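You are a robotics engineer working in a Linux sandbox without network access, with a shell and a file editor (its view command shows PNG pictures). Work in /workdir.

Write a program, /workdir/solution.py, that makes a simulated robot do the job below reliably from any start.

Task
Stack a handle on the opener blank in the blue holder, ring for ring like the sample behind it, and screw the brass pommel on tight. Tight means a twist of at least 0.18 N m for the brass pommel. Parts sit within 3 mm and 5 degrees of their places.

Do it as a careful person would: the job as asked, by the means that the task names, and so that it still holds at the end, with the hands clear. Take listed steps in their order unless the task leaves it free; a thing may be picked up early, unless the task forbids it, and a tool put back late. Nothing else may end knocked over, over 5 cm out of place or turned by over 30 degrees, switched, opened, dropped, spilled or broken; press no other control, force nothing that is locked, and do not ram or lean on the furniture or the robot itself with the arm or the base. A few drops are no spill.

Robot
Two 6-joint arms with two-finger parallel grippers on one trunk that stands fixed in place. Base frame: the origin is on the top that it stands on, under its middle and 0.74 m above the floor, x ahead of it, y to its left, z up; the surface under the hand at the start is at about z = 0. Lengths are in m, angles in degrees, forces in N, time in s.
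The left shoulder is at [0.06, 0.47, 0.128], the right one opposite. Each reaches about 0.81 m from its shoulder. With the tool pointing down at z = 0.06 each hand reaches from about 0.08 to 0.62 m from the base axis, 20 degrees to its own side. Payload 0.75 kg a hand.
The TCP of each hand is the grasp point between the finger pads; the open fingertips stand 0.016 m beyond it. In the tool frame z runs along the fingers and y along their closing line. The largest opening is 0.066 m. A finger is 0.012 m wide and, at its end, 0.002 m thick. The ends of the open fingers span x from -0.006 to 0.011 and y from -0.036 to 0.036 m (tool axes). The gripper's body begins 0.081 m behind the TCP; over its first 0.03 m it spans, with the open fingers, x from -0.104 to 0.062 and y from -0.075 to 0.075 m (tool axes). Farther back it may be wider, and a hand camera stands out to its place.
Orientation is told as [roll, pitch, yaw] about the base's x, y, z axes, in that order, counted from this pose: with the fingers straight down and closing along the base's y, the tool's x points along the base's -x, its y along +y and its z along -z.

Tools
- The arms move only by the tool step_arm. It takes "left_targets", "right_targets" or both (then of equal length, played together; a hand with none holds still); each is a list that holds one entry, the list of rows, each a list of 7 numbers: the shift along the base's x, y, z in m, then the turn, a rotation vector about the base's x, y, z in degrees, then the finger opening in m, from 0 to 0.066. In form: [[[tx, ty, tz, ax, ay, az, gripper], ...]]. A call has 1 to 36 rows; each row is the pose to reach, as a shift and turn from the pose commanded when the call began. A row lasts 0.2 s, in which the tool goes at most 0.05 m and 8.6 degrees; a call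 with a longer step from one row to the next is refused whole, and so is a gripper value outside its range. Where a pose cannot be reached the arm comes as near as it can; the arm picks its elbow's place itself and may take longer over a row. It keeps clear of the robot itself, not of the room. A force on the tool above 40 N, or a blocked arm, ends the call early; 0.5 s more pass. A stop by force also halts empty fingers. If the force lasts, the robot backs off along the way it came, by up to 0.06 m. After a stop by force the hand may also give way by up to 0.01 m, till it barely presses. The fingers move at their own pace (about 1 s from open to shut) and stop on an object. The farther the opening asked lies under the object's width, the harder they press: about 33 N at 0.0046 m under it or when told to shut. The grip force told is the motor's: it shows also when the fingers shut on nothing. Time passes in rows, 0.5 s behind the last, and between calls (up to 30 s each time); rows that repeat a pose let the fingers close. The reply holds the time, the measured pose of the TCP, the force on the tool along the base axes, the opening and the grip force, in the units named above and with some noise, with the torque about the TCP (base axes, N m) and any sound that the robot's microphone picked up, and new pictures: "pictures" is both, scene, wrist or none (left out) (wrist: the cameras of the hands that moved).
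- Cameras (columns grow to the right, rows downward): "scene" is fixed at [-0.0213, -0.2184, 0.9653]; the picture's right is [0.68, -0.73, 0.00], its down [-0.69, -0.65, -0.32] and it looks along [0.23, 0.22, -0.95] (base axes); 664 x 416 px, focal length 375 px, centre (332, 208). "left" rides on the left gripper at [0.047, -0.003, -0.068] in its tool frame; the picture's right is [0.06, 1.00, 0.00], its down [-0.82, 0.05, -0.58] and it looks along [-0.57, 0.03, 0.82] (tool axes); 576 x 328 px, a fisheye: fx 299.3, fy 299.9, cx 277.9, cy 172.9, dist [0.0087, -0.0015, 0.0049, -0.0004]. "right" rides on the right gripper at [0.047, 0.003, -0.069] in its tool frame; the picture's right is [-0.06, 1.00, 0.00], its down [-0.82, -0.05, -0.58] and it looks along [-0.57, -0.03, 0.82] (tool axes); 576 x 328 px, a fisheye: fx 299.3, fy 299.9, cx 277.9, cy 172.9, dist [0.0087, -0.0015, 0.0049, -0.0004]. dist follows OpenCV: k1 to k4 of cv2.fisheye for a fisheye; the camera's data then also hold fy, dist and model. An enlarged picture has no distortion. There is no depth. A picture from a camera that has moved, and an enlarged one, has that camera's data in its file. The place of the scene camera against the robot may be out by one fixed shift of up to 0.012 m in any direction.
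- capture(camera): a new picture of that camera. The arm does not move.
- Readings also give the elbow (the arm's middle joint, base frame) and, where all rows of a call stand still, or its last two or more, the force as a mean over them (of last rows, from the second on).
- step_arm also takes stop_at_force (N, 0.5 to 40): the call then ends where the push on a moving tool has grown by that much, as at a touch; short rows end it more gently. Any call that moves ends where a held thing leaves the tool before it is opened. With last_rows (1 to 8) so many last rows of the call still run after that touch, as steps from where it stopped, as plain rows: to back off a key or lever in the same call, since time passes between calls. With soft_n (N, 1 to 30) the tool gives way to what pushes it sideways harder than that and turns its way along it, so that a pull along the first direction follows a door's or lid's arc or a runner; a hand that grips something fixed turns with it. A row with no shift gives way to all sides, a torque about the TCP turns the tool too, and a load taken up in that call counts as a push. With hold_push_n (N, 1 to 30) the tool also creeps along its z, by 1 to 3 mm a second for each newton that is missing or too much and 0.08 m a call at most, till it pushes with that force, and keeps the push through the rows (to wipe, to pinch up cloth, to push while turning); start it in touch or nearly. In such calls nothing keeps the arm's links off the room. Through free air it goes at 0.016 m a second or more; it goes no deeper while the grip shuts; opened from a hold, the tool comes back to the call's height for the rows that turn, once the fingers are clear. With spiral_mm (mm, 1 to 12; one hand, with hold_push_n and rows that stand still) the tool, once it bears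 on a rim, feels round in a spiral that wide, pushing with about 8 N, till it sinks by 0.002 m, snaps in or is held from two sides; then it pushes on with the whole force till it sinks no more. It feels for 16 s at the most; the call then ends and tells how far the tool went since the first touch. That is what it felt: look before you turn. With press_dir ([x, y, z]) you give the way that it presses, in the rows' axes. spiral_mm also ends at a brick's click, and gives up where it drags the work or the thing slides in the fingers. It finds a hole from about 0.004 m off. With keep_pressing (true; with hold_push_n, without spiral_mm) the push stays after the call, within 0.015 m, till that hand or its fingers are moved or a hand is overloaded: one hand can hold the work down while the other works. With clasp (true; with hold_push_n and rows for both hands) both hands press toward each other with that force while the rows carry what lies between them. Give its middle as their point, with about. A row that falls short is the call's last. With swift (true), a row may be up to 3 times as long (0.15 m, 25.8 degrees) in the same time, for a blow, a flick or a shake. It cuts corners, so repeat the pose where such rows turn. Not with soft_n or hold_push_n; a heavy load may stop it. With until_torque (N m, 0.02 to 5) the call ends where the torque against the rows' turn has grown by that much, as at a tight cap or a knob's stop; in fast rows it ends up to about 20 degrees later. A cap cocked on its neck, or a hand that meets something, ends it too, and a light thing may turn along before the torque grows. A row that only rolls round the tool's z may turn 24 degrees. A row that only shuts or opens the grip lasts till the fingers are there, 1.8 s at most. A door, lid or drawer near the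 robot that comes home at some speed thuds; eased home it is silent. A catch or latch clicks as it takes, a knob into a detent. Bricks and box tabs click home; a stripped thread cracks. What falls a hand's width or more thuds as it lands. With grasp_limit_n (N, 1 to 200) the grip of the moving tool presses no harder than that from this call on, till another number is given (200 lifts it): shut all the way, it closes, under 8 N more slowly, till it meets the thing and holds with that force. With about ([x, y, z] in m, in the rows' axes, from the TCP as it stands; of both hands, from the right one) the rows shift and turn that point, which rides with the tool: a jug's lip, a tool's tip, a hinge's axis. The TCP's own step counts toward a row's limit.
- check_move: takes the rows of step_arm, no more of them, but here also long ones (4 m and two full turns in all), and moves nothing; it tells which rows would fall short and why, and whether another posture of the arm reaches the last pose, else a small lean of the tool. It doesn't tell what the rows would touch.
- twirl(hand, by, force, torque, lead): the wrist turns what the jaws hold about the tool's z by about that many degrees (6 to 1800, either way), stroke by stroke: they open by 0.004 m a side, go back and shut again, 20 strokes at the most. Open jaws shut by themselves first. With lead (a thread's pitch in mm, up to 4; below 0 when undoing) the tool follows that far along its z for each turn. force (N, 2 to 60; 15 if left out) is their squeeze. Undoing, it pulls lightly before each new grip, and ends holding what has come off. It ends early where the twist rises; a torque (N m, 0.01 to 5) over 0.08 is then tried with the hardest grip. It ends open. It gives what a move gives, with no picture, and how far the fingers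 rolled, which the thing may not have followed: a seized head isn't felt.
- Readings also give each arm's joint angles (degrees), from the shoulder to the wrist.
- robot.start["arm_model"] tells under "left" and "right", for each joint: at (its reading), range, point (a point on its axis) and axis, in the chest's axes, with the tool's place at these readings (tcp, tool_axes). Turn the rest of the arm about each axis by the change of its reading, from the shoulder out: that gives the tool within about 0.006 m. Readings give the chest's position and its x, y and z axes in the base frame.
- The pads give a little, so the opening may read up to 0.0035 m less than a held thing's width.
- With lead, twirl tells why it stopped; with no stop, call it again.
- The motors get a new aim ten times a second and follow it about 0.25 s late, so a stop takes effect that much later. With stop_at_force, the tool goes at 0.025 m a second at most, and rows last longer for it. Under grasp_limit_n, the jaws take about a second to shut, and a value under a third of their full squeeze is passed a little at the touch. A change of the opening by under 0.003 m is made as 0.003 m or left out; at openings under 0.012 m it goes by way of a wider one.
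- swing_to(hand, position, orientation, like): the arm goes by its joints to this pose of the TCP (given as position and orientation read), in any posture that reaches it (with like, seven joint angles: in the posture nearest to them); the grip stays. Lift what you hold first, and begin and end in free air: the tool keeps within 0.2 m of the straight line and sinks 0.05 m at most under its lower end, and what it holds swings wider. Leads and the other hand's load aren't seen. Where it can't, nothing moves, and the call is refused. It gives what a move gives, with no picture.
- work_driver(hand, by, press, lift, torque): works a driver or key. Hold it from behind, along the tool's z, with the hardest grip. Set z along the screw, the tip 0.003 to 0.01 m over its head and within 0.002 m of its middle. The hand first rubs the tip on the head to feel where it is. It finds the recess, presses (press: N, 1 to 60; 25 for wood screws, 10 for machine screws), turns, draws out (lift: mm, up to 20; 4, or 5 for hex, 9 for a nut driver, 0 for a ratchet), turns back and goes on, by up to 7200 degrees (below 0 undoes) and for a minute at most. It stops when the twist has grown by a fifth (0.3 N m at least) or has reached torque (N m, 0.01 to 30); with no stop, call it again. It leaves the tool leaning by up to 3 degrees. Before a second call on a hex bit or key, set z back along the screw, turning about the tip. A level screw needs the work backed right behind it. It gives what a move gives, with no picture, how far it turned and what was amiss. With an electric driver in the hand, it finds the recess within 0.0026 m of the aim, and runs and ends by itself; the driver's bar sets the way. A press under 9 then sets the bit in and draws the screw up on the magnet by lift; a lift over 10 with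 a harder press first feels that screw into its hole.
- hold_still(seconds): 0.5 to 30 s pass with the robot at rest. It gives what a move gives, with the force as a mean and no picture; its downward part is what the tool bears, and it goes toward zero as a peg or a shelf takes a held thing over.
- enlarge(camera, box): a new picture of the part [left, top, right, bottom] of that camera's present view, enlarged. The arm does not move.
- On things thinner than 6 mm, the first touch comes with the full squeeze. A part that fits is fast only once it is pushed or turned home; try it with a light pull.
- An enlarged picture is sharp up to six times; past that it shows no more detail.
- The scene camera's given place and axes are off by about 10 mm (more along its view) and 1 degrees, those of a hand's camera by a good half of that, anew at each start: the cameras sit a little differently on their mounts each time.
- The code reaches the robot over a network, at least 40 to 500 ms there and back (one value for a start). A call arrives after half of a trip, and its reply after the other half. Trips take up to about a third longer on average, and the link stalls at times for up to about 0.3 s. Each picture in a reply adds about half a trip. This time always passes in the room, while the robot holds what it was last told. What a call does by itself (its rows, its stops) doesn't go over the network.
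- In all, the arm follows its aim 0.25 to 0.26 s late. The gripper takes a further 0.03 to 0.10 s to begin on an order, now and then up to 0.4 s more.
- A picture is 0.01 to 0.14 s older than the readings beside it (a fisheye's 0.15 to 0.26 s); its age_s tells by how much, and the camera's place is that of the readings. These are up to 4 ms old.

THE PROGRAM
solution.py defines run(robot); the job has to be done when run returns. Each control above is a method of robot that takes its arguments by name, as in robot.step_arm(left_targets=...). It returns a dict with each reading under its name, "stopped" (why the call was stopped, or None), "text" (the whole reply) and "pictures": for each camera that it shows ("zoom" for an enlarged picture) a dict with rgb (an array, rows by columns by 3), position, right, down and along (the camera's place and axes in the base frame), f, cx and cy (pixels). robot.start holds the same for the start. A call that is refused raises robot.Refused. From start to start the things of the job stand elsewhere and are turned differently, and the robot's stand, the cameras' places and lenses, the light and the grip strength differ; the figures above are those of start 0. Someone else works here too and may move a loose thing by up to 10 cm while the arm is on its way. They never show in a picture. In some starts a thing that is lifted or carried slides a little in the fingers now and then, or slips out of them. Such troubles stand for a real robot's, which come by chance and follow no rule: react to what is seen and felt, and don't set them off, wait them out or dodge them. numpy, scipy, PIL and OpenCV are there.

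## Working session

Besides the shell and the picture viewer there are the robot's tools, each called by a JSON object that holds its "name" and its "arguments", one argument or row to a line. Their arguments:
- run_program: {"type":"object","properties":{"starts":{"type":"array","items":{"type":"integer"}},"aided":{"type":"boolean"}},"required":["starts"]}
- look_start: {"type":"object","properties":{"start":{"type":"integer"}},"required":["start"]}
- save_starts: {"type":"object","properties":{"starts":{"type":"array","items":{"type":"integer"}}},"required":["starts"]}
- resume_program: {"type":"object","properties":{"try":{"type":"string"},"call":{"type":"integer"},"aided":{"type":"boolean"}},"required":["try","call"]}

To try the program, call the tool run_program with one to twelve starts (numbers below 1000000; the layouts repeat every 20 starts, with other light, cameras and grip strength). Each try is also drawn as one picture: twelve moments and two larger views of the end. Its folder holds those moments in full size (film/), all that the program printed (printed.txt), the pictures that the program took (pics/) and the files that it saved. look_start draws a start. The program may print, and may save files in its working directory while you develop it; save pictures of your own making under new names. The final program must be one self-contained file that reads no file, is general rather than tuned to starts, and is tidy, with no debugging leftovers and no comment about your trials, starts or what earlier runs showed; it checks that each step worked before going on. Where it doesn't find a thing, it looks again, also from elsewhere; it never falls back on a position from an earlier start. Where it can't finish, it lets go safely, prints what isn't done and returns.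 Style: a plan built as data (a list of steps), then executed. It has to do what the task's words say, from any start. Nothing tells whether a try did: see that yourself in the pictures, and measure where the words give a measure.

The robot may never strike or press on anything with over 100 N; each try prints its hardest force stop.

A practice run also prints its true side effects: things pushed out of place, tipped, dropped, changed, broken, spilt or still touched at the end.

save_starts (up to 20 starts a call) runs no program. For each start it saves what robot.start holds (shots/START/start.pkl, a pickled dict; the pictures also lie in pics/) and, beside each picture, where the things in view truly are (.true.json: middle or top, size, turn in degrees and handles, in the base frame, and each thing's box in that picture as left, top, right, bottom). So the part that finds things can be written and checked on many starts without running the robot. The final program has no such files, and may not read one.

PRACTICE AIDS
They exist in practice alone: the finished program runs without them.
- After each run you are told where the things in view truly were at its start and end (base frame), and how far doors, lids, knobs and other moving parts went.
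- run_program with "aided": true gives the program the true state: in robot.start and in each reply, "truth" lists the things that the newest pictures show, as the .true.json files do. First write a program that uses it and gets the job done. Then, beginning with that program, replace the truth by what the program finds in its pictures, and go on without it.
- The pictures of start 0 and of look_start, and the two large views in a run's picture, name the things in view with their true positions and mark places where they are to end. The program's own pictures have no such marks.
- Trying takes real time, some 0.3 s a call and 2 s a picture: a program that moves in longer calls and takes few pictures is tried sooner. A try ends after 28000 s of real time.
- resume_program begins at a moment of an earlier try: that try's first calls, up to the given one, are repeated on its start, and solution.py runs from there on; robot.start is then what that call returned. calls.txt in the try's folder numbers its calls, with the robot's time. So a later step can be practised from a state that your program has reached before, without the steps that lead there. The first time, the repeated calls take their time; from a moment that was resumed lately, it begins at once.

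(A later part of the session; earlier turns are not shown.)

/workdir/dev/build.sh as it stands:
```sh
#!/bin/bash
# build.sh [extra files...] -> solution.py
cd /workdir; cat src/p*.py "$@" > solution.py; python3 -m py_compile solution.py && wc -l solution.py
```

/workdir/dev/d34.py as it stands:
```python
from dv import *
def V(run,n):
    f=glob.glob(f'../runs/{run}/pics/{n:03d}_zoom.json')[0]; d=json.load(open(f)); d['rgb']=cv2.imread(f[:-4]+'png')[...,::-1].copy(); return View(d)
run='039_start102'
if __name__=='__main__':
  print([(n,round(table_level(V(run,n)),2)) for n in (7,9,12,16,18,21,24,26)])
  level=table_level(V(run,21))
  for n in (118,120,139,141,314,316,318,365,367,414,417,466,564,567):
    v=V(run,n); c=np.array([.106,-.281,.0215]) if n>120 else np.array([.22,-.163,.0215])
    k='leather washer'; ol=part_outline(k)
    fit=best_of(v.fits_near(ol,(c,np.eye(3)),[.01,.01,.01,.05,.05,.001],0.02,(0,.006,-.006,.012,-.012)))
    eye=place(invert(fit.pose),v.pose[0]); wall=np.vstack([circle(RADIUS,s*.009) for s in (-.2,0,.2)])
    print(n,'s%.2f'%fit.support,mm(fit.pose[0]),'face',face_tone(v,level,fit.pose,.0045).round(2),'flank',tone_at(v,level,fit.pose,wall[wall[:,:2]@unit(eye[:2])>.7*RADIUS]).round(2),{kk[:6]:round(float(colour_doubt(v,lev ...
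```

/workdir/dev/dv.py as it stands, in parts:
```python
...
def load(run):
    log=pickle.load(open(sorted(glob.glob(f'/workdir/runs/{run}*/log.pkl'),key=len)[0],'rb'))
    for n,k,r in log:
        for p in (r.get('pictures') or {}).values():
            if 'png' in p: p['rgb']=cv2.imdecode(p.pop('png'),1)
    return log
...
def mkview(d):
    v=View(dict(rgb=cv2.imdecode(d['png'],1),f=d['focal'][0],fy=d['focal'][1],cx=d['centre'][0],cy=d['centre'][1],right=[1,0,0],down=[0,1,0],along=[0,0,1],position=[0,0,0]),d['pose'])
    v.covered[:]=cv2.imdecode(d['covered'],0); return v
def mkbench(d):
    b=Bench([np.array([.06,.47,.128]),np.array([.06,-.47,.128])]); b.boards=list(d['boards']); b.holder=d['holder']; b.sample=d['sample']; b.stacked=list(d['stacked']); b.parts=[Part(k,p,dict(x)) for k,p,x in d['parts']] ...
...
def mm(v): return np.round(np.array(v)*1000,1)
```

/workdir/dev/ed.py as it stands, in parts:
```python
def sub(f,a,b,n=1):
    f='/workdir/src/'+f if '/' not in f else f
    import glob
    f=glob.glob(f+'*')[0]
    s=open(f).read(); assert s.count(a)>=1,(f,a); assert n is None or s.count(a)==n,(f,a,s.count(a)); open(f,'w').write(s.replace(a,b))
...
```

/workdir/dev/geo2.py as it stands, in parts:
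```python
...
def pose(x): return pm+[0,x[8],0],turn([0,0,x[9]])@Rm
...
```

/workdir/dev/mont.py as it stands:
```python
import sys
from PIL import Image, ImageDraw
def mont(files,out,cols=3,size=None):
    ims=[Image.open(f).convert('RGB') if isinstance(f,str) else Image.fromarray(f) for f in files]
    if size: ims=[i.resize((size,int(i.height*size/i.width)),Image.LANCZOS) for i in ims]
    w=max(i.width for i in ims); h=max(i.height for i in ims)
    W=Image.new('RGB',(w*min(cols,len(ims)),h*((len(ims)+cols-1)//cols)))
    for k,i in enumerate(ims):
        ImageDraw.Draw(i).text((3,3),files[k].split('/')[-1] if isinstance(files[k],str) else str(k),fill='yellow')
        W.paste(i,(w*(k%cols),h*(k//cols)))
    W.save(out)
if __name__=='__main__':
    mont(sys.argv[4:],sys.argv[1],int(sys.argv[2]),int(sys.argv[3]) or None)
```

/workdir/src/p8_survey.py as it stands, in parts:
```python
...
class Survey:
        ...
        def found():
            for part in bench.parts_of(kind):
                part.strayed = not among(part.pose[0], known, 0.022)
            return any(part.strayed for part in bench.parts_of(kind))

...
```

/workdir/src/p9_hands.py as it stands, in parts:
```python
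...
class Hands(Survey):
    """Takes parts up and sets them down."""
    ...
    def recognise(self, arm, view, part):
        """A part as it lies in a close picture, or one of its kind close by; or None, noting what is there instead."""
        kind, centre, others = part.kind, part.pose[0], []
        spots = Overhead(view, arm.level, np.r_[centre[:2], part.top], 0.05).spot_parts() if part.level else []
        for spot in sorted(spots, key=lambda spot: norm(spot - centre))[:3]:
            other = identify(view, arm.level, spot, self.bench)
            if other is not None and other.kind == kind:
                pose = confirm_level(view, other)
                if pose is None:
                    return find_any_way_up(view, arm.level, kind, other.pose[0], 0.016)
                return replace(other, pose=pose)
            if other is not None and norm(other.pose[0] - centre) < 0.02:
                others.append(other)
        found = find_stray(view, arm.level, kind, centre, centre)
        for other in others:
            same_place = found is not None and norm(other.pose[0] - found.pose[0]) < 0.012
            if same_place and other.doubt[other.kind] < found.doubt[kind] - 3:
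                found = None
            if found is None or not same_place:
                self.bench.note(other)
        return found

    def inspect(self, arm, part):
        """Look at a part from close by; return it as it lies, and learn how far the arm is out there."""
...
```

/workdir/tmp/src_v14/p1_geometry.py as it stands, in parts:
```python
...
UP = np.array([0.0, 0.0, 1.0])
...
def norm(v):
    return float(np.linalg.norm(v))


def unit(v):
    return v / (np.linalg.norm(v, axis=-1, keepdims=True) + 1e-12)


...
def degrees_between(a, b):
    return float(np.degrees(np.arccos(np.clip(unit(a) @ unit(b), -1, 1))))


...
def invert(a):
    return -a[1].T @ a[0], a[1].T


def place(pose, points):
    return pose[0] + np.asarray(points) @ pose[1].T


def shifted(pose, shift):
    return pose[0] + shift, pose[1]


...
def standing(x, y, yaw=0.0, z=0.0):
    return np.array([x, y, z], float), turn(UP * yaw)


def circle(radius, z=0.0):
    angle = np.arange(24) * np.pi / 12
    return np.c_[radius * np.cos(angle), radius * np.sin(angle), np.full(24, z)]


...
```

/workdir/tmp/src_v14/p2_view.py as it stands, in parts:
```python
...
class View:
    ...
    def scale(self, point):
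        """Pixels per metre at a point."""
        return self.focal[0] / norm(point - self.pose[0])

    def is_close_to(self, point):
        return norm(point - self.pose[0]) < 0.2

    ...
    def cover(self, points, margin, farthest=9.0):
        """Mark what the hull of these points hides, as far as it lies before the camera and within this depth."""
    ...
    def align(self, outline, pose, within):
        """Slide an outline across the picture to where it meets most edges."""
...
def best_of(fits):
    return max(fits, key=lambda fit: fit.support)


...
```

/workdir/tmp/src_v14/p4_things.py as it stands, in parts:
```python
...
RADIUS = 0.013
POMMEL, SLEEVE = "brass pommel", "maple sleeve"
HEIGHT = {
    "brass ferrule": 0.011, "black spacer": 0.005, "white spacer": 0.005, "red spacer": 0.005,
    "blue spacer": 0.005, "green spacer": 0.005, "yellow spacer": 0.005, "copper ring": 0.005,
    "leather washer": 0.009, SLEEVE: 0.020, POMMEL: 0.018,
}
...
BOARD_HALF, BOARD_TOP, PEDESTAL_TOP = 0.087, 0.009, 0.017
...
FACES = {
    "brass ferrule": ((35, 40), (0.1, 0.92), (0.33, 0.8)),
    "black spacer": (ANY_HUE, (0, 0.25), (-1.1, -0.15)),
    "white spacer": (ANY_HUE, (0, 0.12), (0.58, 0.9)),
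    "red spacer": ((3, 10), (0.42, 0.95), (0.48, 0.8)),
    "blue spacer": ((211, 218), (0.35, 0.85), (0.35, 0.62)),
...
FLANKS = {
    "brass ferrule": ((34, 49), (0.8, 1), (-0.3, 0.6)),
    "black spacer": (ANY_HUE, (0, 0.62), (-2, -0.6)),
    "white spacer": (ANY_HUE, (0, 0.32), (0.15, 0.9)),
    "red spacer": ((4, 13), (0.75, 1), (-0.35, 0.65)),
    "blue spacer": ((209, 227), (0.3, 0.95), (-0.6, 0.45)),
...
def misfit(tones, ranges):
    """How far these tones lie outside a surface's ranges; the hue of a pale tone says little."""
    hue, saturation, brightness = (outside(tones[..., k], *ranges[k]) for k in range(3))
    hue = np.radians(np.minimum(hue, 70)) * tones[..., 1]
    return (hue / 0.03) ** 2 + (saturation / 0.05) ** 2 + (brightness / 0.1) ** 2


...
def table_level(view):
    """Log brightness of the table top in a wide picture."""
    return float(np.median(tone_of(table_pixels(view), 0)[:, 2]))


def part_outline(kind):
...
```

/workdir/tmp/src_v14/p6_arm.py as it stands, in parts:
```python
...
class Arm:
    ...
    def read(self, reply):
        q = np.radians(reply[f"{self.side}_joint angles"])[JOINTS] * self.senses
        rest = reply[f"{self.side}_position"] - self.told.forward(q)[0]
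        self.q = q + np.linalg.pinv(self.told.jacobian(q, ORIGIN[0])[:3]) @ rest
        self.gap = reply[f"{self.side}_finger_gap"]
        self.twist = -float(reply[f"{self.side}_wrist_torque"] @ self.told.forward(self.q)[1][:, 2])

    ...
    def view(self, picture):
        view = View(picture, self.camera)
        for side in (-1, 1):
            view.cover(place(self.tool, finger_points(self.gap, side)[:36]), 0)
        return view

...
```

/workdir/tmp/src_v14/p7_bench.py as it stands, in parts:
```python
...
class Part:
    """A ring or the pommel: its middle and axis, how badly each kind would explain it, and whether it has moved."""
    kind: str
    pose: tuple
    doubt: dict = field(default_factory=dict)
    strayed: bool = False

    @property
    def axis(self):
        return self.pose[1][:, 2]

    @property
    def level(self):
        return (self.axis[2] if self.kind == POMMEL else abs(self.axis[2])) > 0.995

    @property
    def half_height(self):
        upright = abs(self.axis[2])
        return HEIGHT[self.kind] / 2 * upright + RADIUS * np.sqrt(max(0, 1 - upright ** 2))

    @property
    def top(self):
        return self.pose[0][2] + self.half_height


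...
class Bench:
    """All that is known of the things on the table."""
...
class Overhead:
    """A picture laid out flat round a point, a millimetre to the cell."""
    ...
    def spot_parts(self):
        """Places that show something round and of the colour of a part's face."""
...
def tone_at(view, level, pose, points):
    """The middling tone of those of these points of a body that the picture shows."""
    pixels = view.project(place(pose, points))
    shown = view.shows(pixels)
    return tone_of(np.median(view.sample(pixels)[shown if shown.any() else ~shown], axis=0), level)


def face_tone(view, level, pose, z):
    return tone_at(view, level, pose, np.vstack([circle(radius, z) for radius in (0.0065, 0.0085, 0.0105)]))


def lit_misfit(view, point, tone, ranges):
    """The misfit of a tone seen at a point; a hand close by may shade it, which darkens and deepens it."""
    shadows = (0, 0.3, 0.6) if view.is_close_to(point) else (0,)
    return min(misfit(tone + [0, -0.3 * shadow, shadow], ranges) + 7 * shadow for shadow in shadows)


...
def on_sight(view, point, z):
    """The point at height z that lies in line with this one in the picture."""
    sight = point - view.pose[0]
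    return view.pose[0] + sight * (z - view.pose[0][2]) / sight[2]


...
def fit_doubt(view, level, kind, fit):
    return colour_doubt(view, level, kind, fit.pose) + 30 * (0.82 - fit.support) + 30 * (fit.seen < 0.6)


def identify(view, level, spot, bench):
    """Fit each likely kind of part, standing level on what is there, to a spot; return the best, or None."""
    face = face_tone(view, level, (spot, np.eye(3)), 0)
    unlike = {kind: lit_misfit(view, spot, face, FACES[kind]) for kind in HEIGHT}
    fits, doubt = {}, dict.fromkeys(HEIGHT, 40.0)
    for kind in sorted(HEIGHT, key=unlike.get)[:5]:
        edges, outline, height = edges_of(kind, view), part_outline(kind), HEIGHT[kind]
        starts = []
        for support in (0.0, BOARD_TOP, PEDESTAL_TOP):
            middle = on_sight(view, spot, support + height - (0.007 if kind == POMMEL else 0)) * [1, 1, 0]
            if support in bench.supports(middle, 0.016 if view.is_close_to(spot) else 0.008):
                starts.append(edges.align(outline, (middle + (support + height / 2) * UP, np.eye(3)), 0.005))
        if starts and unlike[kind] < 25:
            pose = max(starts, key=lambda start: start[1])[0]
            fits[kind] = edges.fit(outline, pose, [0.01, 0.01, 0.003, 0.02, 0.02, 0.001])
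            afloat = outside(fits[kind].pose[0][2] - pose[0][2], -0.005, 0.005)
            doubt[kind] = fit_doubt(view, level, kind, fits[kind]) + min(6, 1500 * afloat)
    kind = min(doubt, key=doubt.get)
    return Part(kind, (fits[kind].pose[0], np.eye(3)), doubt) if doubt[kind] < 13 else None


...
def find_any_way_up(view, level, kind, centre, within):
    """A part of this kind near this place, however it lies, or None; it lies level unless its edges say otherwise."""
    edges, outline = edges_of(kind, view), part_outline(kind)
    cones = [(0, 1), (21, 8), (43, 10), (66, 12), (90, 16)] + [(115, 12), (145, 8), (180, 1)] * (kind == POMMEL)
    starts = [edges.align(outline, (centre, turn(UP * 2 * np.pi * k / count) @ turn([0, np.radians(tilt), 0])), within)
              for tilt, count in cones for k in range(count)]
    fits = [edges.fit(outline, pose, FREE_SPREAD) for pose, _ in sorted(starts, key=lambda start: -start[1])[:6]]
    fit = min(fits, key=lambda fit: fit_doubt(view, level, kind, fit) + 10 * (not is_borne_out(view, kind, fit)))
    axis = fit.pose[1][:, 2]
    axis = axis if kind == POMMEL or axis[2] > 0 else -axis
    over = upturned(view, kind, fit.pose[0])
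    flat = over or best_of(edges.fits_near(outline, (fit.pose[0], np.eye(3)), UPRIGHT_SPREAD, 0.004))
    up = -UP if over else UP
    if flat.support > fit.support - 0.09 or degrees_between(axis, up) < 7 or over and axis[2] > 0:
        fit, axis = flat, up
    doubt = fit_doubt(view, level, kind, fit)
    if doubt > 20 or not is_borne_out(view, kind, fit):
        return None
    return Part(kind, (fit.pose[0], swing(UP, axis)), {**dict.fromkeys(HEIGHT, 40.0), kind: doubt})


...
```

```bash
cd /workdir/dev; export OMP_NUM_THREADS=1; cat > d40.py <<'E'
"""wide pictures: tones and fits at the places where close-ups later found a part"""
from dv import *
from multiprocessing import Pool
from d38 import parts
def one(f):
    R=[]; D=pickle.load(open(f,'rb'))
    ins=[d for d in D if d['name']=='inspect' and d['out'] is not None and abs(d['out'][1][2,2])>.995]
    if not ins: return R
    first=min(d['i'] for d in ins)
    T=[]
    for d in ins:
        c=d['out'][0]
        if c[2]>.014 and all(norm((c-t[1])[:2])>.02 for t in T): T.append((d['kind'],c))
    for d in D:
        if d['name']!='note' or d['i']>first: continue
        v=mkview(d['view']); b=mkbench(d['bench']); level=d['level']; b.cover(v)
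        for spot in Overhead(v,level,np.r_[d['point'][:2],.021],.2).spot_parts():
            t=min(T,key=lambda t:norm((t[1]-spot)[:2]))
            if norm((t[1]-spot)[:2])>.012 or t[0] not in ('leather washer','copper ring'): continue
            res={}
            for k in ('leather washer','copper ring'):
                h=HEIGHT[k]; m=on_sight(v,spot,PEDESTAL_TOP+h)-h/2*UP; ol=part_outline(k)
                fit=v.fit(ol,v.align(ol,(m,np.eye(3)),.005)[0],[0.01, 0.01, 0.003, 0.02, 0.02, 0.001])
                eye=place(invert(fit.pose),v.pose[0]); wall=np.vstack([circle(RADIUS,s*h) for s in (-.2,0,.2)])
                slant=abs(unit(eye)[2])
                res[k]=dict(face=face_tone(v,level,fit.pose,h/2),flank=tone_at(v,level,fit.pose,wall[wall[:,:2]@unit(eye[:2])>.7*RADIUS]),w=min(1,np.sqrt(1-slant**2)*h*v.scale(fit.pose[0])/4)**2,s=fit.support,doubt=fit_doubt(v,level,k,fit))
            R.append(dict(run=d['run'],i=d['i'],kind=t[0],res=res,dist=norm(spot-v.pose[0])))
    return R
if __name__=='__main__':
    R=sum(Pool(2).map(one,sorted(glob.glob('/workdir/tmp/sets/*.pkl'))),[])
    pickle.dump(R,open('/workdir/tmp/d40.pk','wb'))
E
time python d40.py; cat > d41.py <<'E'
from dv import *
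R=pickle.load(open('/workdir/tmp/d40.pk','rb'))
L,C='leather washer','copper ring'
for k in (L,C):
    r=[x for x in R if x['kind']==k]; print(k,len(r))
    print('   face ',*np.percentile([x['res'][k]['face'] for x in r],[0,3,50,97,100],axis=0).T.round(2),FACES[k])
    print('   flank',*np.percentile([x['res'][k]['flank'] for x in r if x['res'][k]['w']>.5],[0,3,50,97,100],axis=0).T.round(2),FLANKS[k])
    print('   sup diff',np.percentile([x['res'][L]['s']-x['res'][C]['s'] for x in r],[0,3,10,50,90,97,100]).round(3))
def margins(fa,fl):
    for k,o in ((L,C),(C,L)):
        m=[]
        for x in R:
            if x['kind']!=k: continue
            a=x['res'][L]; d={C:x['res'][C]['doubt']}
            d[L]=a['doubt']-min(misfit(a['face'],FACES[L]),25)-a['w']*min(misfit(a['flank'],FLANKS[L]),16)+min(misfit(a['face'],fa),25)+a['w']*min(misfit(a['flank'],fl),16)
            m.append(d[o]-d[k])
        print('   ',k,np.sort(m)[:14].round(1))
for fa,fl in ((FACES[L],FLANKS[L]),(((19,24),(.5,.78),(-.1,.35)),((21,26),(.64,.84),(-1.1,.15))),(((19,24),(.5,.78),(-.1,.4)),((21,26),(.64,.84),(-1.1,.3)))):
    print(fa,fl); margins(fa,fl)
E
python d41.py
```

```text
leather washer 340
   face  [16.31 18.86 22.33 24.75 33.54] [0.38 0.52 0.65 0.76 0.79] [-0.22 -0.1   0.12  0.29  0.59] ((19, 24), (0.5, 0.76), (-0.1, 0.3))
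   flank [17.35 21.24 24.15 28.39 33.36] [0.37 0.56 0.77 0.87 0.89] [-1.29 -0.9  -0.48 -0.03  0.54] ((21, 26), (0.64, 0.84), (-1.1, 0))
   sup diff [-0.398  0.014  0.032  0.064  0.082  0.094  0.427]
copper ring 216
   face  [13.87 16.04 22.41 31.15 58.6 ] [0.05 0.11 0.51 0.83 0.91] [0.27 0.37 0.67 0.87 0.96] ((19, 25), (0.12, 0.85), (0.4, 0.86))
   flank [20.21 21.67 24.41 26.74 27.81] [0.56 0.6  0.79 0.86 0.87] [0.2  0.27 0.45 0.57 0.61] ((21, 28), (0.62, 0.92), (0.15, 0.62))
   sup diff [-0.122 -0.076 -0.064 -0.023  0.011  0.02   0.074]
((19, 24), (0.5, 0.76), (-0.1, 0.3)) ((21, 26), (0.64, 0.84), (-1.1, 0))
    leather washer [-16.  -15.6 -11.3  -6.2  -4.9  -3.8  -0.8   0.4   0.7   1.1   1.1   1.5   1.8   1.9]
    copper ring [0.5 2.1 3.2 5.7 6.8 7.4 7.6 7.6 7.6 8.2 8.2 8.3 8.5 8.9]
((19, 24), (0.5, 0.78), (-0.1, 0.35)) ((21, 26), (0.64, 0.84), (-1.1, 0.15))
    leather washer [-16.  -13.  -11.   -6.2  -4.9  -3.8  -0.8   1.5   1.8   1.9   1.9   1.9   2.    2.2]
    copper ring [-0.2 -0.2  1.6  1.6  1.7  1.8  2.1  2.3  2.4  2.6  2.6  2.9  3.1  3.2]
((19, 24), (0.5, 0.78), (-0.1, 0.4)) ((21, 26), (0.64, 0.84), (-1.1, 0.3))
    leather washer [-16.  -11.  -10.8  -6.2  -4.9  -3.8  -0.1   1.5   1.9   1.9   1.9   1.9   2.1   2.2]
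    copper ring [-1.4 -0.3  0.3  0.5  0.5  0.6  0.6  0.9  0.9  1.   1.1  1.1  1.2  1.4]
real	0m37.190s
user	1m6.984s
sys	0m2.576s
```

```bash
cd /workdir/dev; export OMP_NUM_THREADS=1; cat ed.py; cat > /tmp/e1.py <<'E'
import sys; sys.path.insert(0,'/workdir/dev')
from ed import *
sub('p7','''    """A ring or the pommel: its middle and axis, how badly each kind would explain it, and whether it has moved."""
    kind: str
    pose: tuple
    doubt: dict = field(default_factory=dict)
    strayed: bool = False
''','''    """A ring or the pommel: its middle and axis, how badly each kind would explain it, and whether it has moved."""
    kind: str
    pose: tuple
    doubt: dict = field(default_factory=dict)
    edge_support: float = 0.0
    strayed: bool = False
''')
sub('p7','''    """The misfit of a tone seen at a point; a hand close by may shade it, which darkens and deepens it."""
    shadows = (0, 0.3, 0.6) if view.is_close_to(point) else (0,)
    return min(misfit(tone + [0, -0.3 * shadow, shadow], ranges) + 7 * shadow for shadow in shadows)
''','''    """The misfit of a tone seen at a point; close by, it may be in bright light or darkened by the hand's shade."""
    shadows = (-0.3, 0, 0.3, 0.6) if view.is_close_to(point) else (0,)
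    return min(misfit(tone + [0, -0.3 * max(shadow, 0), shadow], ranges) + 7 * abs(shadow) for shadow in shadows)
''')
sub('p7','''def identify(view, level, spot, bench):''','''def height_doubt(kind, support, rival_support):
    """What it says against a ring that another shape suits a close picture's edges better, whatever its colour."""
    return 0 if kind == POMMEL else 250 * max(0, rival_support - support - 0.01)


def close_doubt(part, rival):
    return part.doubt[part.kind] + height_doubt(part.kind, part.edge_support, rival.edge_support)


def identify(view, level, spot, bench):''')
sub('p7','''    kind = min(doubt, key=doubt.get)
    return Part(kind, (fits[kind].pose[0], np.eye(3)), doubt) if doubt[kind] < 13 else None
''','''    if view.is_close_to(spot):
        for kind, fit in fits.items():
            doubt[kind] += height_doubt(kind, fit.support, best_of(fits.values()).support)
    kind = min(doubt, key=doubt.get)
    return Part(kind, (fits[kind].pose[0], np.eye(3)), doubt, fits[kind].support) if doubt[kind] < 13 else None
''')
sub('p7','''{**dict.fromkeys(HEIGHT, 40.0), kind: doubt})''','''{**dict.fromkeys(HEIGHT, 40.0), kind: doubt}, fit.support)''')
sub('p9','''other.doubt[other.kind] < found.doubt[kind] - 3:''','''close_doubt(other, found) < close_doubt(found, other) - 3:''')
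E
python /tmp/e1.py; grep -n "Part(" ../src/*.py; cat d27.py
```

```text
def sub(f,a,b,n=1):
    f='/workdir/src/'+f if '/' not in f else f
    import glob
    f=glob.glob(f+'*')[0]
    s=open(f).read(); assert s.count(a)>=1,(f,a); assert n is None or s.count(a)==n,(f,a,s.count(a)); open(f,'w').write(s.replace(a,b))
def between(f,a,b,new):
    import glob
    f=glob.glob('/workdir/src/'+f+'*')[0]
    s=open(f).read(); i=s.index(a); j=s.index(b,i+1) if b else len(s); open(f,'w').write(s[:i]+new+s[j:])
../src/p7_bench.py:296:    return Part(kind, (fits[kind].pose[0], np.eye(3)), doubt, fits[kind].support) if doubt[kind] < 13 else None
../src/p7_bench.py:333:    return Part(kind, (fit.pose[0], swing(UP, axis)), {**dict.fromkeys(HEIGHT, 40.0), kind: doubt}, fit.support)
../src/p9_hands.py:70:    return Part(load.kind, (ORIGIN[0], axes @ load.pose[1])).half_height * UP - axes @ load.pose[0], axes
../src/p9_hands.py:110:                arm, Part(kind, (np.array([0.002, 0, 0.01]), attitude(0, tilt).T)), [elbow])] for arm in self.arms}
../src/p9_hands.py:261:        arm.load = Part(part.kind, (position * [1, 0, 1], swing(UP, unit(axis * [1, 0, 1]))), part.doubt)
../src/p9_hands.py:292:        self.bench.parts.append(Part(load.kind, lies, load.doubt, strayed=True))
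../src/pa_build.py:224:        approach = arm and self.rod_approach(arm, Part(POMMEL, (POMMEL_IN_HAND, TOOL_DOWN)))
from dv import *
ims=[];n=0
for f in sorted(glob.glob('/workdir/tmp/strays/*.pkl')):
    for d in pickle.load(open(f,'rb')):
        if not d['out']: continue
        v=mkview(d['view']); r=find_any_way_up(v,d['level'],d['kind'],d['centre'],d['within'])
        if r is None: print(d['run'],d['i'],d['kind'],'now None'); continue
        ol=part_outline(d['kind']); fit=edges_of(d['kind'],v).fit(ol,r.pose,[1e-4]*3+[1e-3]*3)
        im=show(v,ol,r.pose,220,25); cv2.putText(im,'%d %s %d'%(n,d['run'][-2:],d['i']),(3,14),0,.5,(255,255,0),1); cv2.putText(im,'s%.2f w%.2f n%.2f d%.0f'%(fit.support,fit.weaker_half,fit.seen,r.doubt[d['kind']]),(3,212),0,.5,(255,255,0),1); ims.append(im); n+=1
print(n)
```

```bash
cd /workdir/dev; export OMP_NUM_THREADS=1; cat > d42.py <<'E'
"""inspect with the right and with wrong expected kinds"""
import sys
from dv import *
from multiprocessing import Pool
if sys.argv[1:] and sys.argv[1]=='old':
    for f in sorted(glob.glob('/workdir/tmp/src_v14/p*.py')): exec(compile(open(f).read(),f,'exec'))
class A: pass
RIV={'leather washer':['copper ring'],'copper ring':['leather washer','brass ferrule'],'brass ferrule':['yellow spacer',POMMEL],SLEEVE:['brass ferrule'],'white spacer':[SLEEVE],'blue spacer':['white spacer'],'black spacer':['white spacer'],POMMEL:['brass ferrule'],'red spacer':[]}
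def trial(d,kind):
    v=mkview(d['view']); b=mkbench(d['bench']); H=Hands.__new__(Hands); H.bench=b; H.last_seen={}; H.failed_grasps=[]
    part=min(b.parts,key=lambda p:norm(p.pose[0]-d['pose'][0]))
    part.pose=(part.pose[0]+(HEIGHT[kind]-HEIGHT[part.kind])/2*UP,part.pose[1]); part.kind=kind
    a=A(); a.level=d['level']; a.drift=d['drift']; a.look=lambda *x:v
    try: r=H.inspect(a,part); return shifted(r.pose,a.drift)
    except Setback: return None
def one(f):
    R=[]
    for n,d in enumerate(pickle.load(open(f,'rb'))):
        if d['name']!='inspect': continue
        r=dict(run=d['run'],i=d['i'],kind=d['kind'],old=d['out'],new=trial(d,d['kind']),wrong={})
        if d['out'] is not None and abs(d['out'][1][2,2])>.995 and d['i']%4==0:
            for k in RIV[d['kind']]:
                o=trial(d,k); r['wrong'][k]=o is not None and norm((o[0]-d['out'][0])[:2])<.012
        R.append(r)
    return R
if __name__=='__main__':
    R=sum(Pool(2).map(one,sorted(glob.glob('/workdir/tmp/sets/*.pkl')),1),[])
    pickle.dump(R,open('/workdir/tmp/d42%s.pk'%(sys.argv[1:] or [''])[0],'wb'))
E
(python d42.py; python d42.py old; echo done) 2>&1 | tail
```

```text
Still running in the background as job /tmp/bash_jobs.1000/f32b6059417c (pid 13295).
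```

```bash
J=/tmp/bash_jobs.1000/f32b6059417c; ls $J; cat $J/stdout $J/stderr; cat $J/rc 2>/dev/null; ps aux | grep d42 | grep -v grep | head; ls -la /workdir/tmp/d42*; cd /workdir; md5sum solution.py; diff -r src tmp/src_v14
```

```text
pid
rc
stderr
stdout
waiter
done
0
-rw-r--r-- 1 agent agent 687249 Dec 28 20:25 /workdir/tmp/d42.pk
-rw-r--r-- 1 agent agent 687249 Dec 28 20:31 /workdir/tmp/d42old.pk
800c07d04b0c2ff895c5aa2f9cbc1234  solution.py
diff -r src/p7_bench.py tmp/src_v14/p7_bench.py
15d14
<     edge_support: float = 0.0
227,229c226,228
<     """The misfit of a tone seen at a point; close by, it may be in bright light or darkened by the hand's shade."""
<     shadows = (-0.3, 0, 0.3, 0.6) if view.is_close_to(point) else (0,)
<     return min(misfit(tone + [0, -0.3 * max(shadow, 0), shadow], ranges) + 7 * abs(shadow) for shadow in shadows)
---
>     """The misfit of a tone seen at a point; a hand close by may shade it, which darkens and deepens it."""
>     shadows = (0, 0.3, 0.6) if view.is_close_to(point) else (0,)
>     return min(misfit(tone + [0, -0.3 * shadow, shadow], ranges) + 7 * shadow for shadow in shadows)
266,274d264
< def height_doubt(kind, support, rival_support):
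<     """What it says against a ring that another shape suits a close picture's edges better, whatever its colour."""
<     return 0 if kind == POMMEL else 250 * max(0, rival_support - support - 0.01)
< 
< 
< def close_doubt(part, rival):
<     return part.doubt[part.kind] + height_doubt(part.kind, part.edge_support, rival.edge_support)
< 
< 
292,294d281
<     if view.is_close_to(spot):
<         for kind, fit in fits.items():
<             doubt[kind] += height_doubt(kind, fit.support, best_of(fits.values()).support)
296c283
<     return Part(kind, (fits[kind].pose[0], np.eye(3)), doubt, fits[kind].support) if doubt[kind] < 13 else None
---
>     return Part(kind, (fits[kind].pose[0], np.eye(3)), doubt) if doubt[kind] < 13 else None
333c320
<     return Part(kind, (fit.pose[0], swing(UP, axis)), {**dict.fromkeys(HEIGHT, 40.0), kind: doubt}, fit.support)
---
>     return Part(kind, (fit.pose[0], swing(UP, axis)), {**dict.fromkeys(HEIGHT, 40.0), kind: doubt})
diff -r src/p9_hands.py tmp/src_v14/p9_hands.py
194c194
<             if same_place and close_doubt(other, found) < close_doubt(found, other) - 3:
---
>             if same_place and other.doubt[other.kind] < found.doubt[kind] - 3:
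```

```bash
cd /workdir/dev; export OMP_NUM_THREADS=1; cat > d43.py <<'E'
from dv import *
N=pickle.load(open('/workdir/tmp/d42.pk','rb')); O=pickle.load(open('/workdir/tmp/d42old.pk','rb'))
f=lambda x:None if x is None else '%s t%.0f'%(mm(x[0]),degrees_between(x[1][:,2],UP))
print(len(N))
for n,o in zip(N,O):
    a,b=n['new'],o['new']
    if (a is None)!=(b is None) or a is not None and (norm(a[0]-b[0])>.0012 or degrees_between(a[1][:,2],b[1][:,2])>3):
        print(n['run'],n['i'],n['kind'],'v14',f(b),'new',f(a))
for name,R in (('v14',O),('new',N)):
    C=Counter();T=Counter()
    for r in R:
        for k,w in r['wrong'].items(): T[r['kind'],k]+=1; C[r['kind'],k]+=bool(w)
    print(name,{f'{k[0][:9]} as {k[1][:9]}':f'{C[k]}/{T[k]}' for k in T})
print([(r['run'],r['i'],r['kind'],k) for r in N for k,w in r['wrong'].items() if w])
E
python d43.py
cat > d44.py <<'E'
from d34 import *
class A: pass
level=table_level(V(run,21))
for n in (118,120,139,141,314,316,318,365,367,414,417,466,564,567):
    v=V(run,n); c=np.array([.106,-.281,.0215]) if n>120 else np.array([.22,-.163,.0215])
    out=[]
    for kind in ('leather washer','copper ring'):
        b=Bench([np.array([.06,.47,.128]),np.array([.06,-.47,.128])]); b.boards=[standing(c[0],c[1])]
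        p=Part(kind,(np.r_[c[:2],.017+HEIGHT[kind]/2],np.eye(3)),dict.fromkeys(HEIGHT,5.)); b.parts=[p]
        H=Hands.__new__(Hands); H.bench=b; H.last_seen={}; a=A(); a.level=level; a.drift=np.zeros(3); a.look=lambda *x:V(run,n)
        try: r=H.inspect(a,p); out.append('%s accepted %.1f'%(kind,r.doubt[kind]))
        except Setback: out.append('%s rejected, noted %s'%(kind,[q.kind for q in b.parts]))
    print(n,out)
E
python d44.py
```

```text
1814
v14 {'brass fer as yellow sp': '2/43', 'brass fer as brass pom': '1/43', 'copper ri as leather w': '1/56', 'copper ri as brass fer': '1/56', 'leather w as copper ri': '0/116', 'maple sle as brass fer': '4/27', 'black spa as white spa': '0/55', 'brass pom as brass fer': '0/39', 'blue spac as white spa': '0/31', 'white spa as maple sle': '0/68'}
new {'brass fer as yellow sp': '0/43', 'brass fer as brass pom': '1/43', 'copper ri as leather w': '1/56', 'copper ri as brass fer': '0/56', 'leather w as copper ri': '0/116', 'maple sle as brass fer': '0/27', 'black spa as white spa': '0/55', 'brass pom as brass fer': '0/39', 'blue spac as white spa': '0/31', 'white spa as maple sle': '0/68'}
[('029_start32', 264, 'copper ring', 'leather washer'), ('036_start59', 24, 'brass ferrule', 'brass pommel')]
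118 ['leather washer accepted -0.2', "copper ring rejected, noted ['leather washer']"]
120 ['leather washer accepted -2.8', "copper ring rejected, noted ['leather washer']"]
139 ['leather washer accepted -2.8', "copper ring rejected, noted ['leather washer']"]
141 ['leather washer accepted -0.5', "copper ring rejected, noted ['leather washer']"]
314 ['leather washer accepted 1.5', "copper ring rejected, noted ['leather washer']"]
316 ['leather washer accepted -0.3', "copper ring rejected, noted ['leather washer']"]
318 ['leather washer accepted 2.9', "copper ring rejected, noted ['leather washer']"]
365 ['leather washer accepted 0.4', "copper ring rejected, noted ['leather washer']"]
367 ['leather washer accepted 3.8', "copper ring rejected, noted ['leather washer']"]
414 ['leather washer accepted -0.5', "copper ring rejected, noted ['leather washer']"]
417 ['leather washer accepted 0.3', "copper ring rejected, noted ['leather washer']"]
466 ['leather washer accepted 1.4', "copper ring rejected, noted ['leather washer']"]
564 ['leather washer accepted 0.3', "copper ring rejected, noted ['leather washer']"]
567 ['leather washer accepted -1.3', "copper ring rejected, noted ['leather washer']"]
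```

```bash
cd /workdir/dev; export OMP_NUM_THREADS=1; cat > d45.py <<'E'
import sys
from dv import *
if sys.argv[1]=='old':
    for f in sorted(glob.glob('/workdir/tmp/src_v14/p*.py')): exec(compile(open(f).read(),f,'exec'))
R=[]
for f in sorted(glob.glob('/workdir/tmp/strays/*.pkl')):
    for d in pickle.load(open(f,'rb')):
        r=find_any_way_up(mkview(d['view']),d['level'],d['kind'],d['centre'],d['within'])
        R.append((d['run'],d['i'],d['kind'],r and (r.pose,r.doubt[d['kind']])))
pickle.dump(R,open(f'/workdir/tmp/d45{sys.argv[1]}.pk','wb'))
E
python d45.py old & python d45.py new; wait; python - <<'E'
from dv import *
O,N=(pickle.load(open(f'/workdir/tmp/d45{k}.pk','rb')) for k in ('old','new'))
f=lambda x:None if x is None else '%s t%.0f d%.1f'%(mm(x[0][0]),degrees_between(x[0][1][:,2],UP),x[1])
print(len(N),sum(o[3] is not None for o in O),sum(n[3] is not None for n in N))
for o,n in zip(O,N):
    a,b=o[3],n[3]
    if (a is None)!=(b is None) or a and (norm(a[0][0]-b[0][0])>.001 or (a[1]<12)!=(b[1]<12)): print(o[:3],f(a),f(b))
E
```

```text
96 60 60
```

```bash
cd /workdir; dev/build.sh; md5sum solution.py; awk 'length>120' solution.py | wc -l; python -m pyflakes solution.py 2>&1 | head; python -c "import ast;ast.parse(open('solution.py').read())"; grep -n "pickle\|open(" solution.py; cp -r src tmp/src_v15; cp solution.py tmp/final_v15.py
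```

```text
2321 solution.py
6bfe9ceb1f454a8a0d850138564d2519  solution.py
0
python3.13: No module named pyflakes
```

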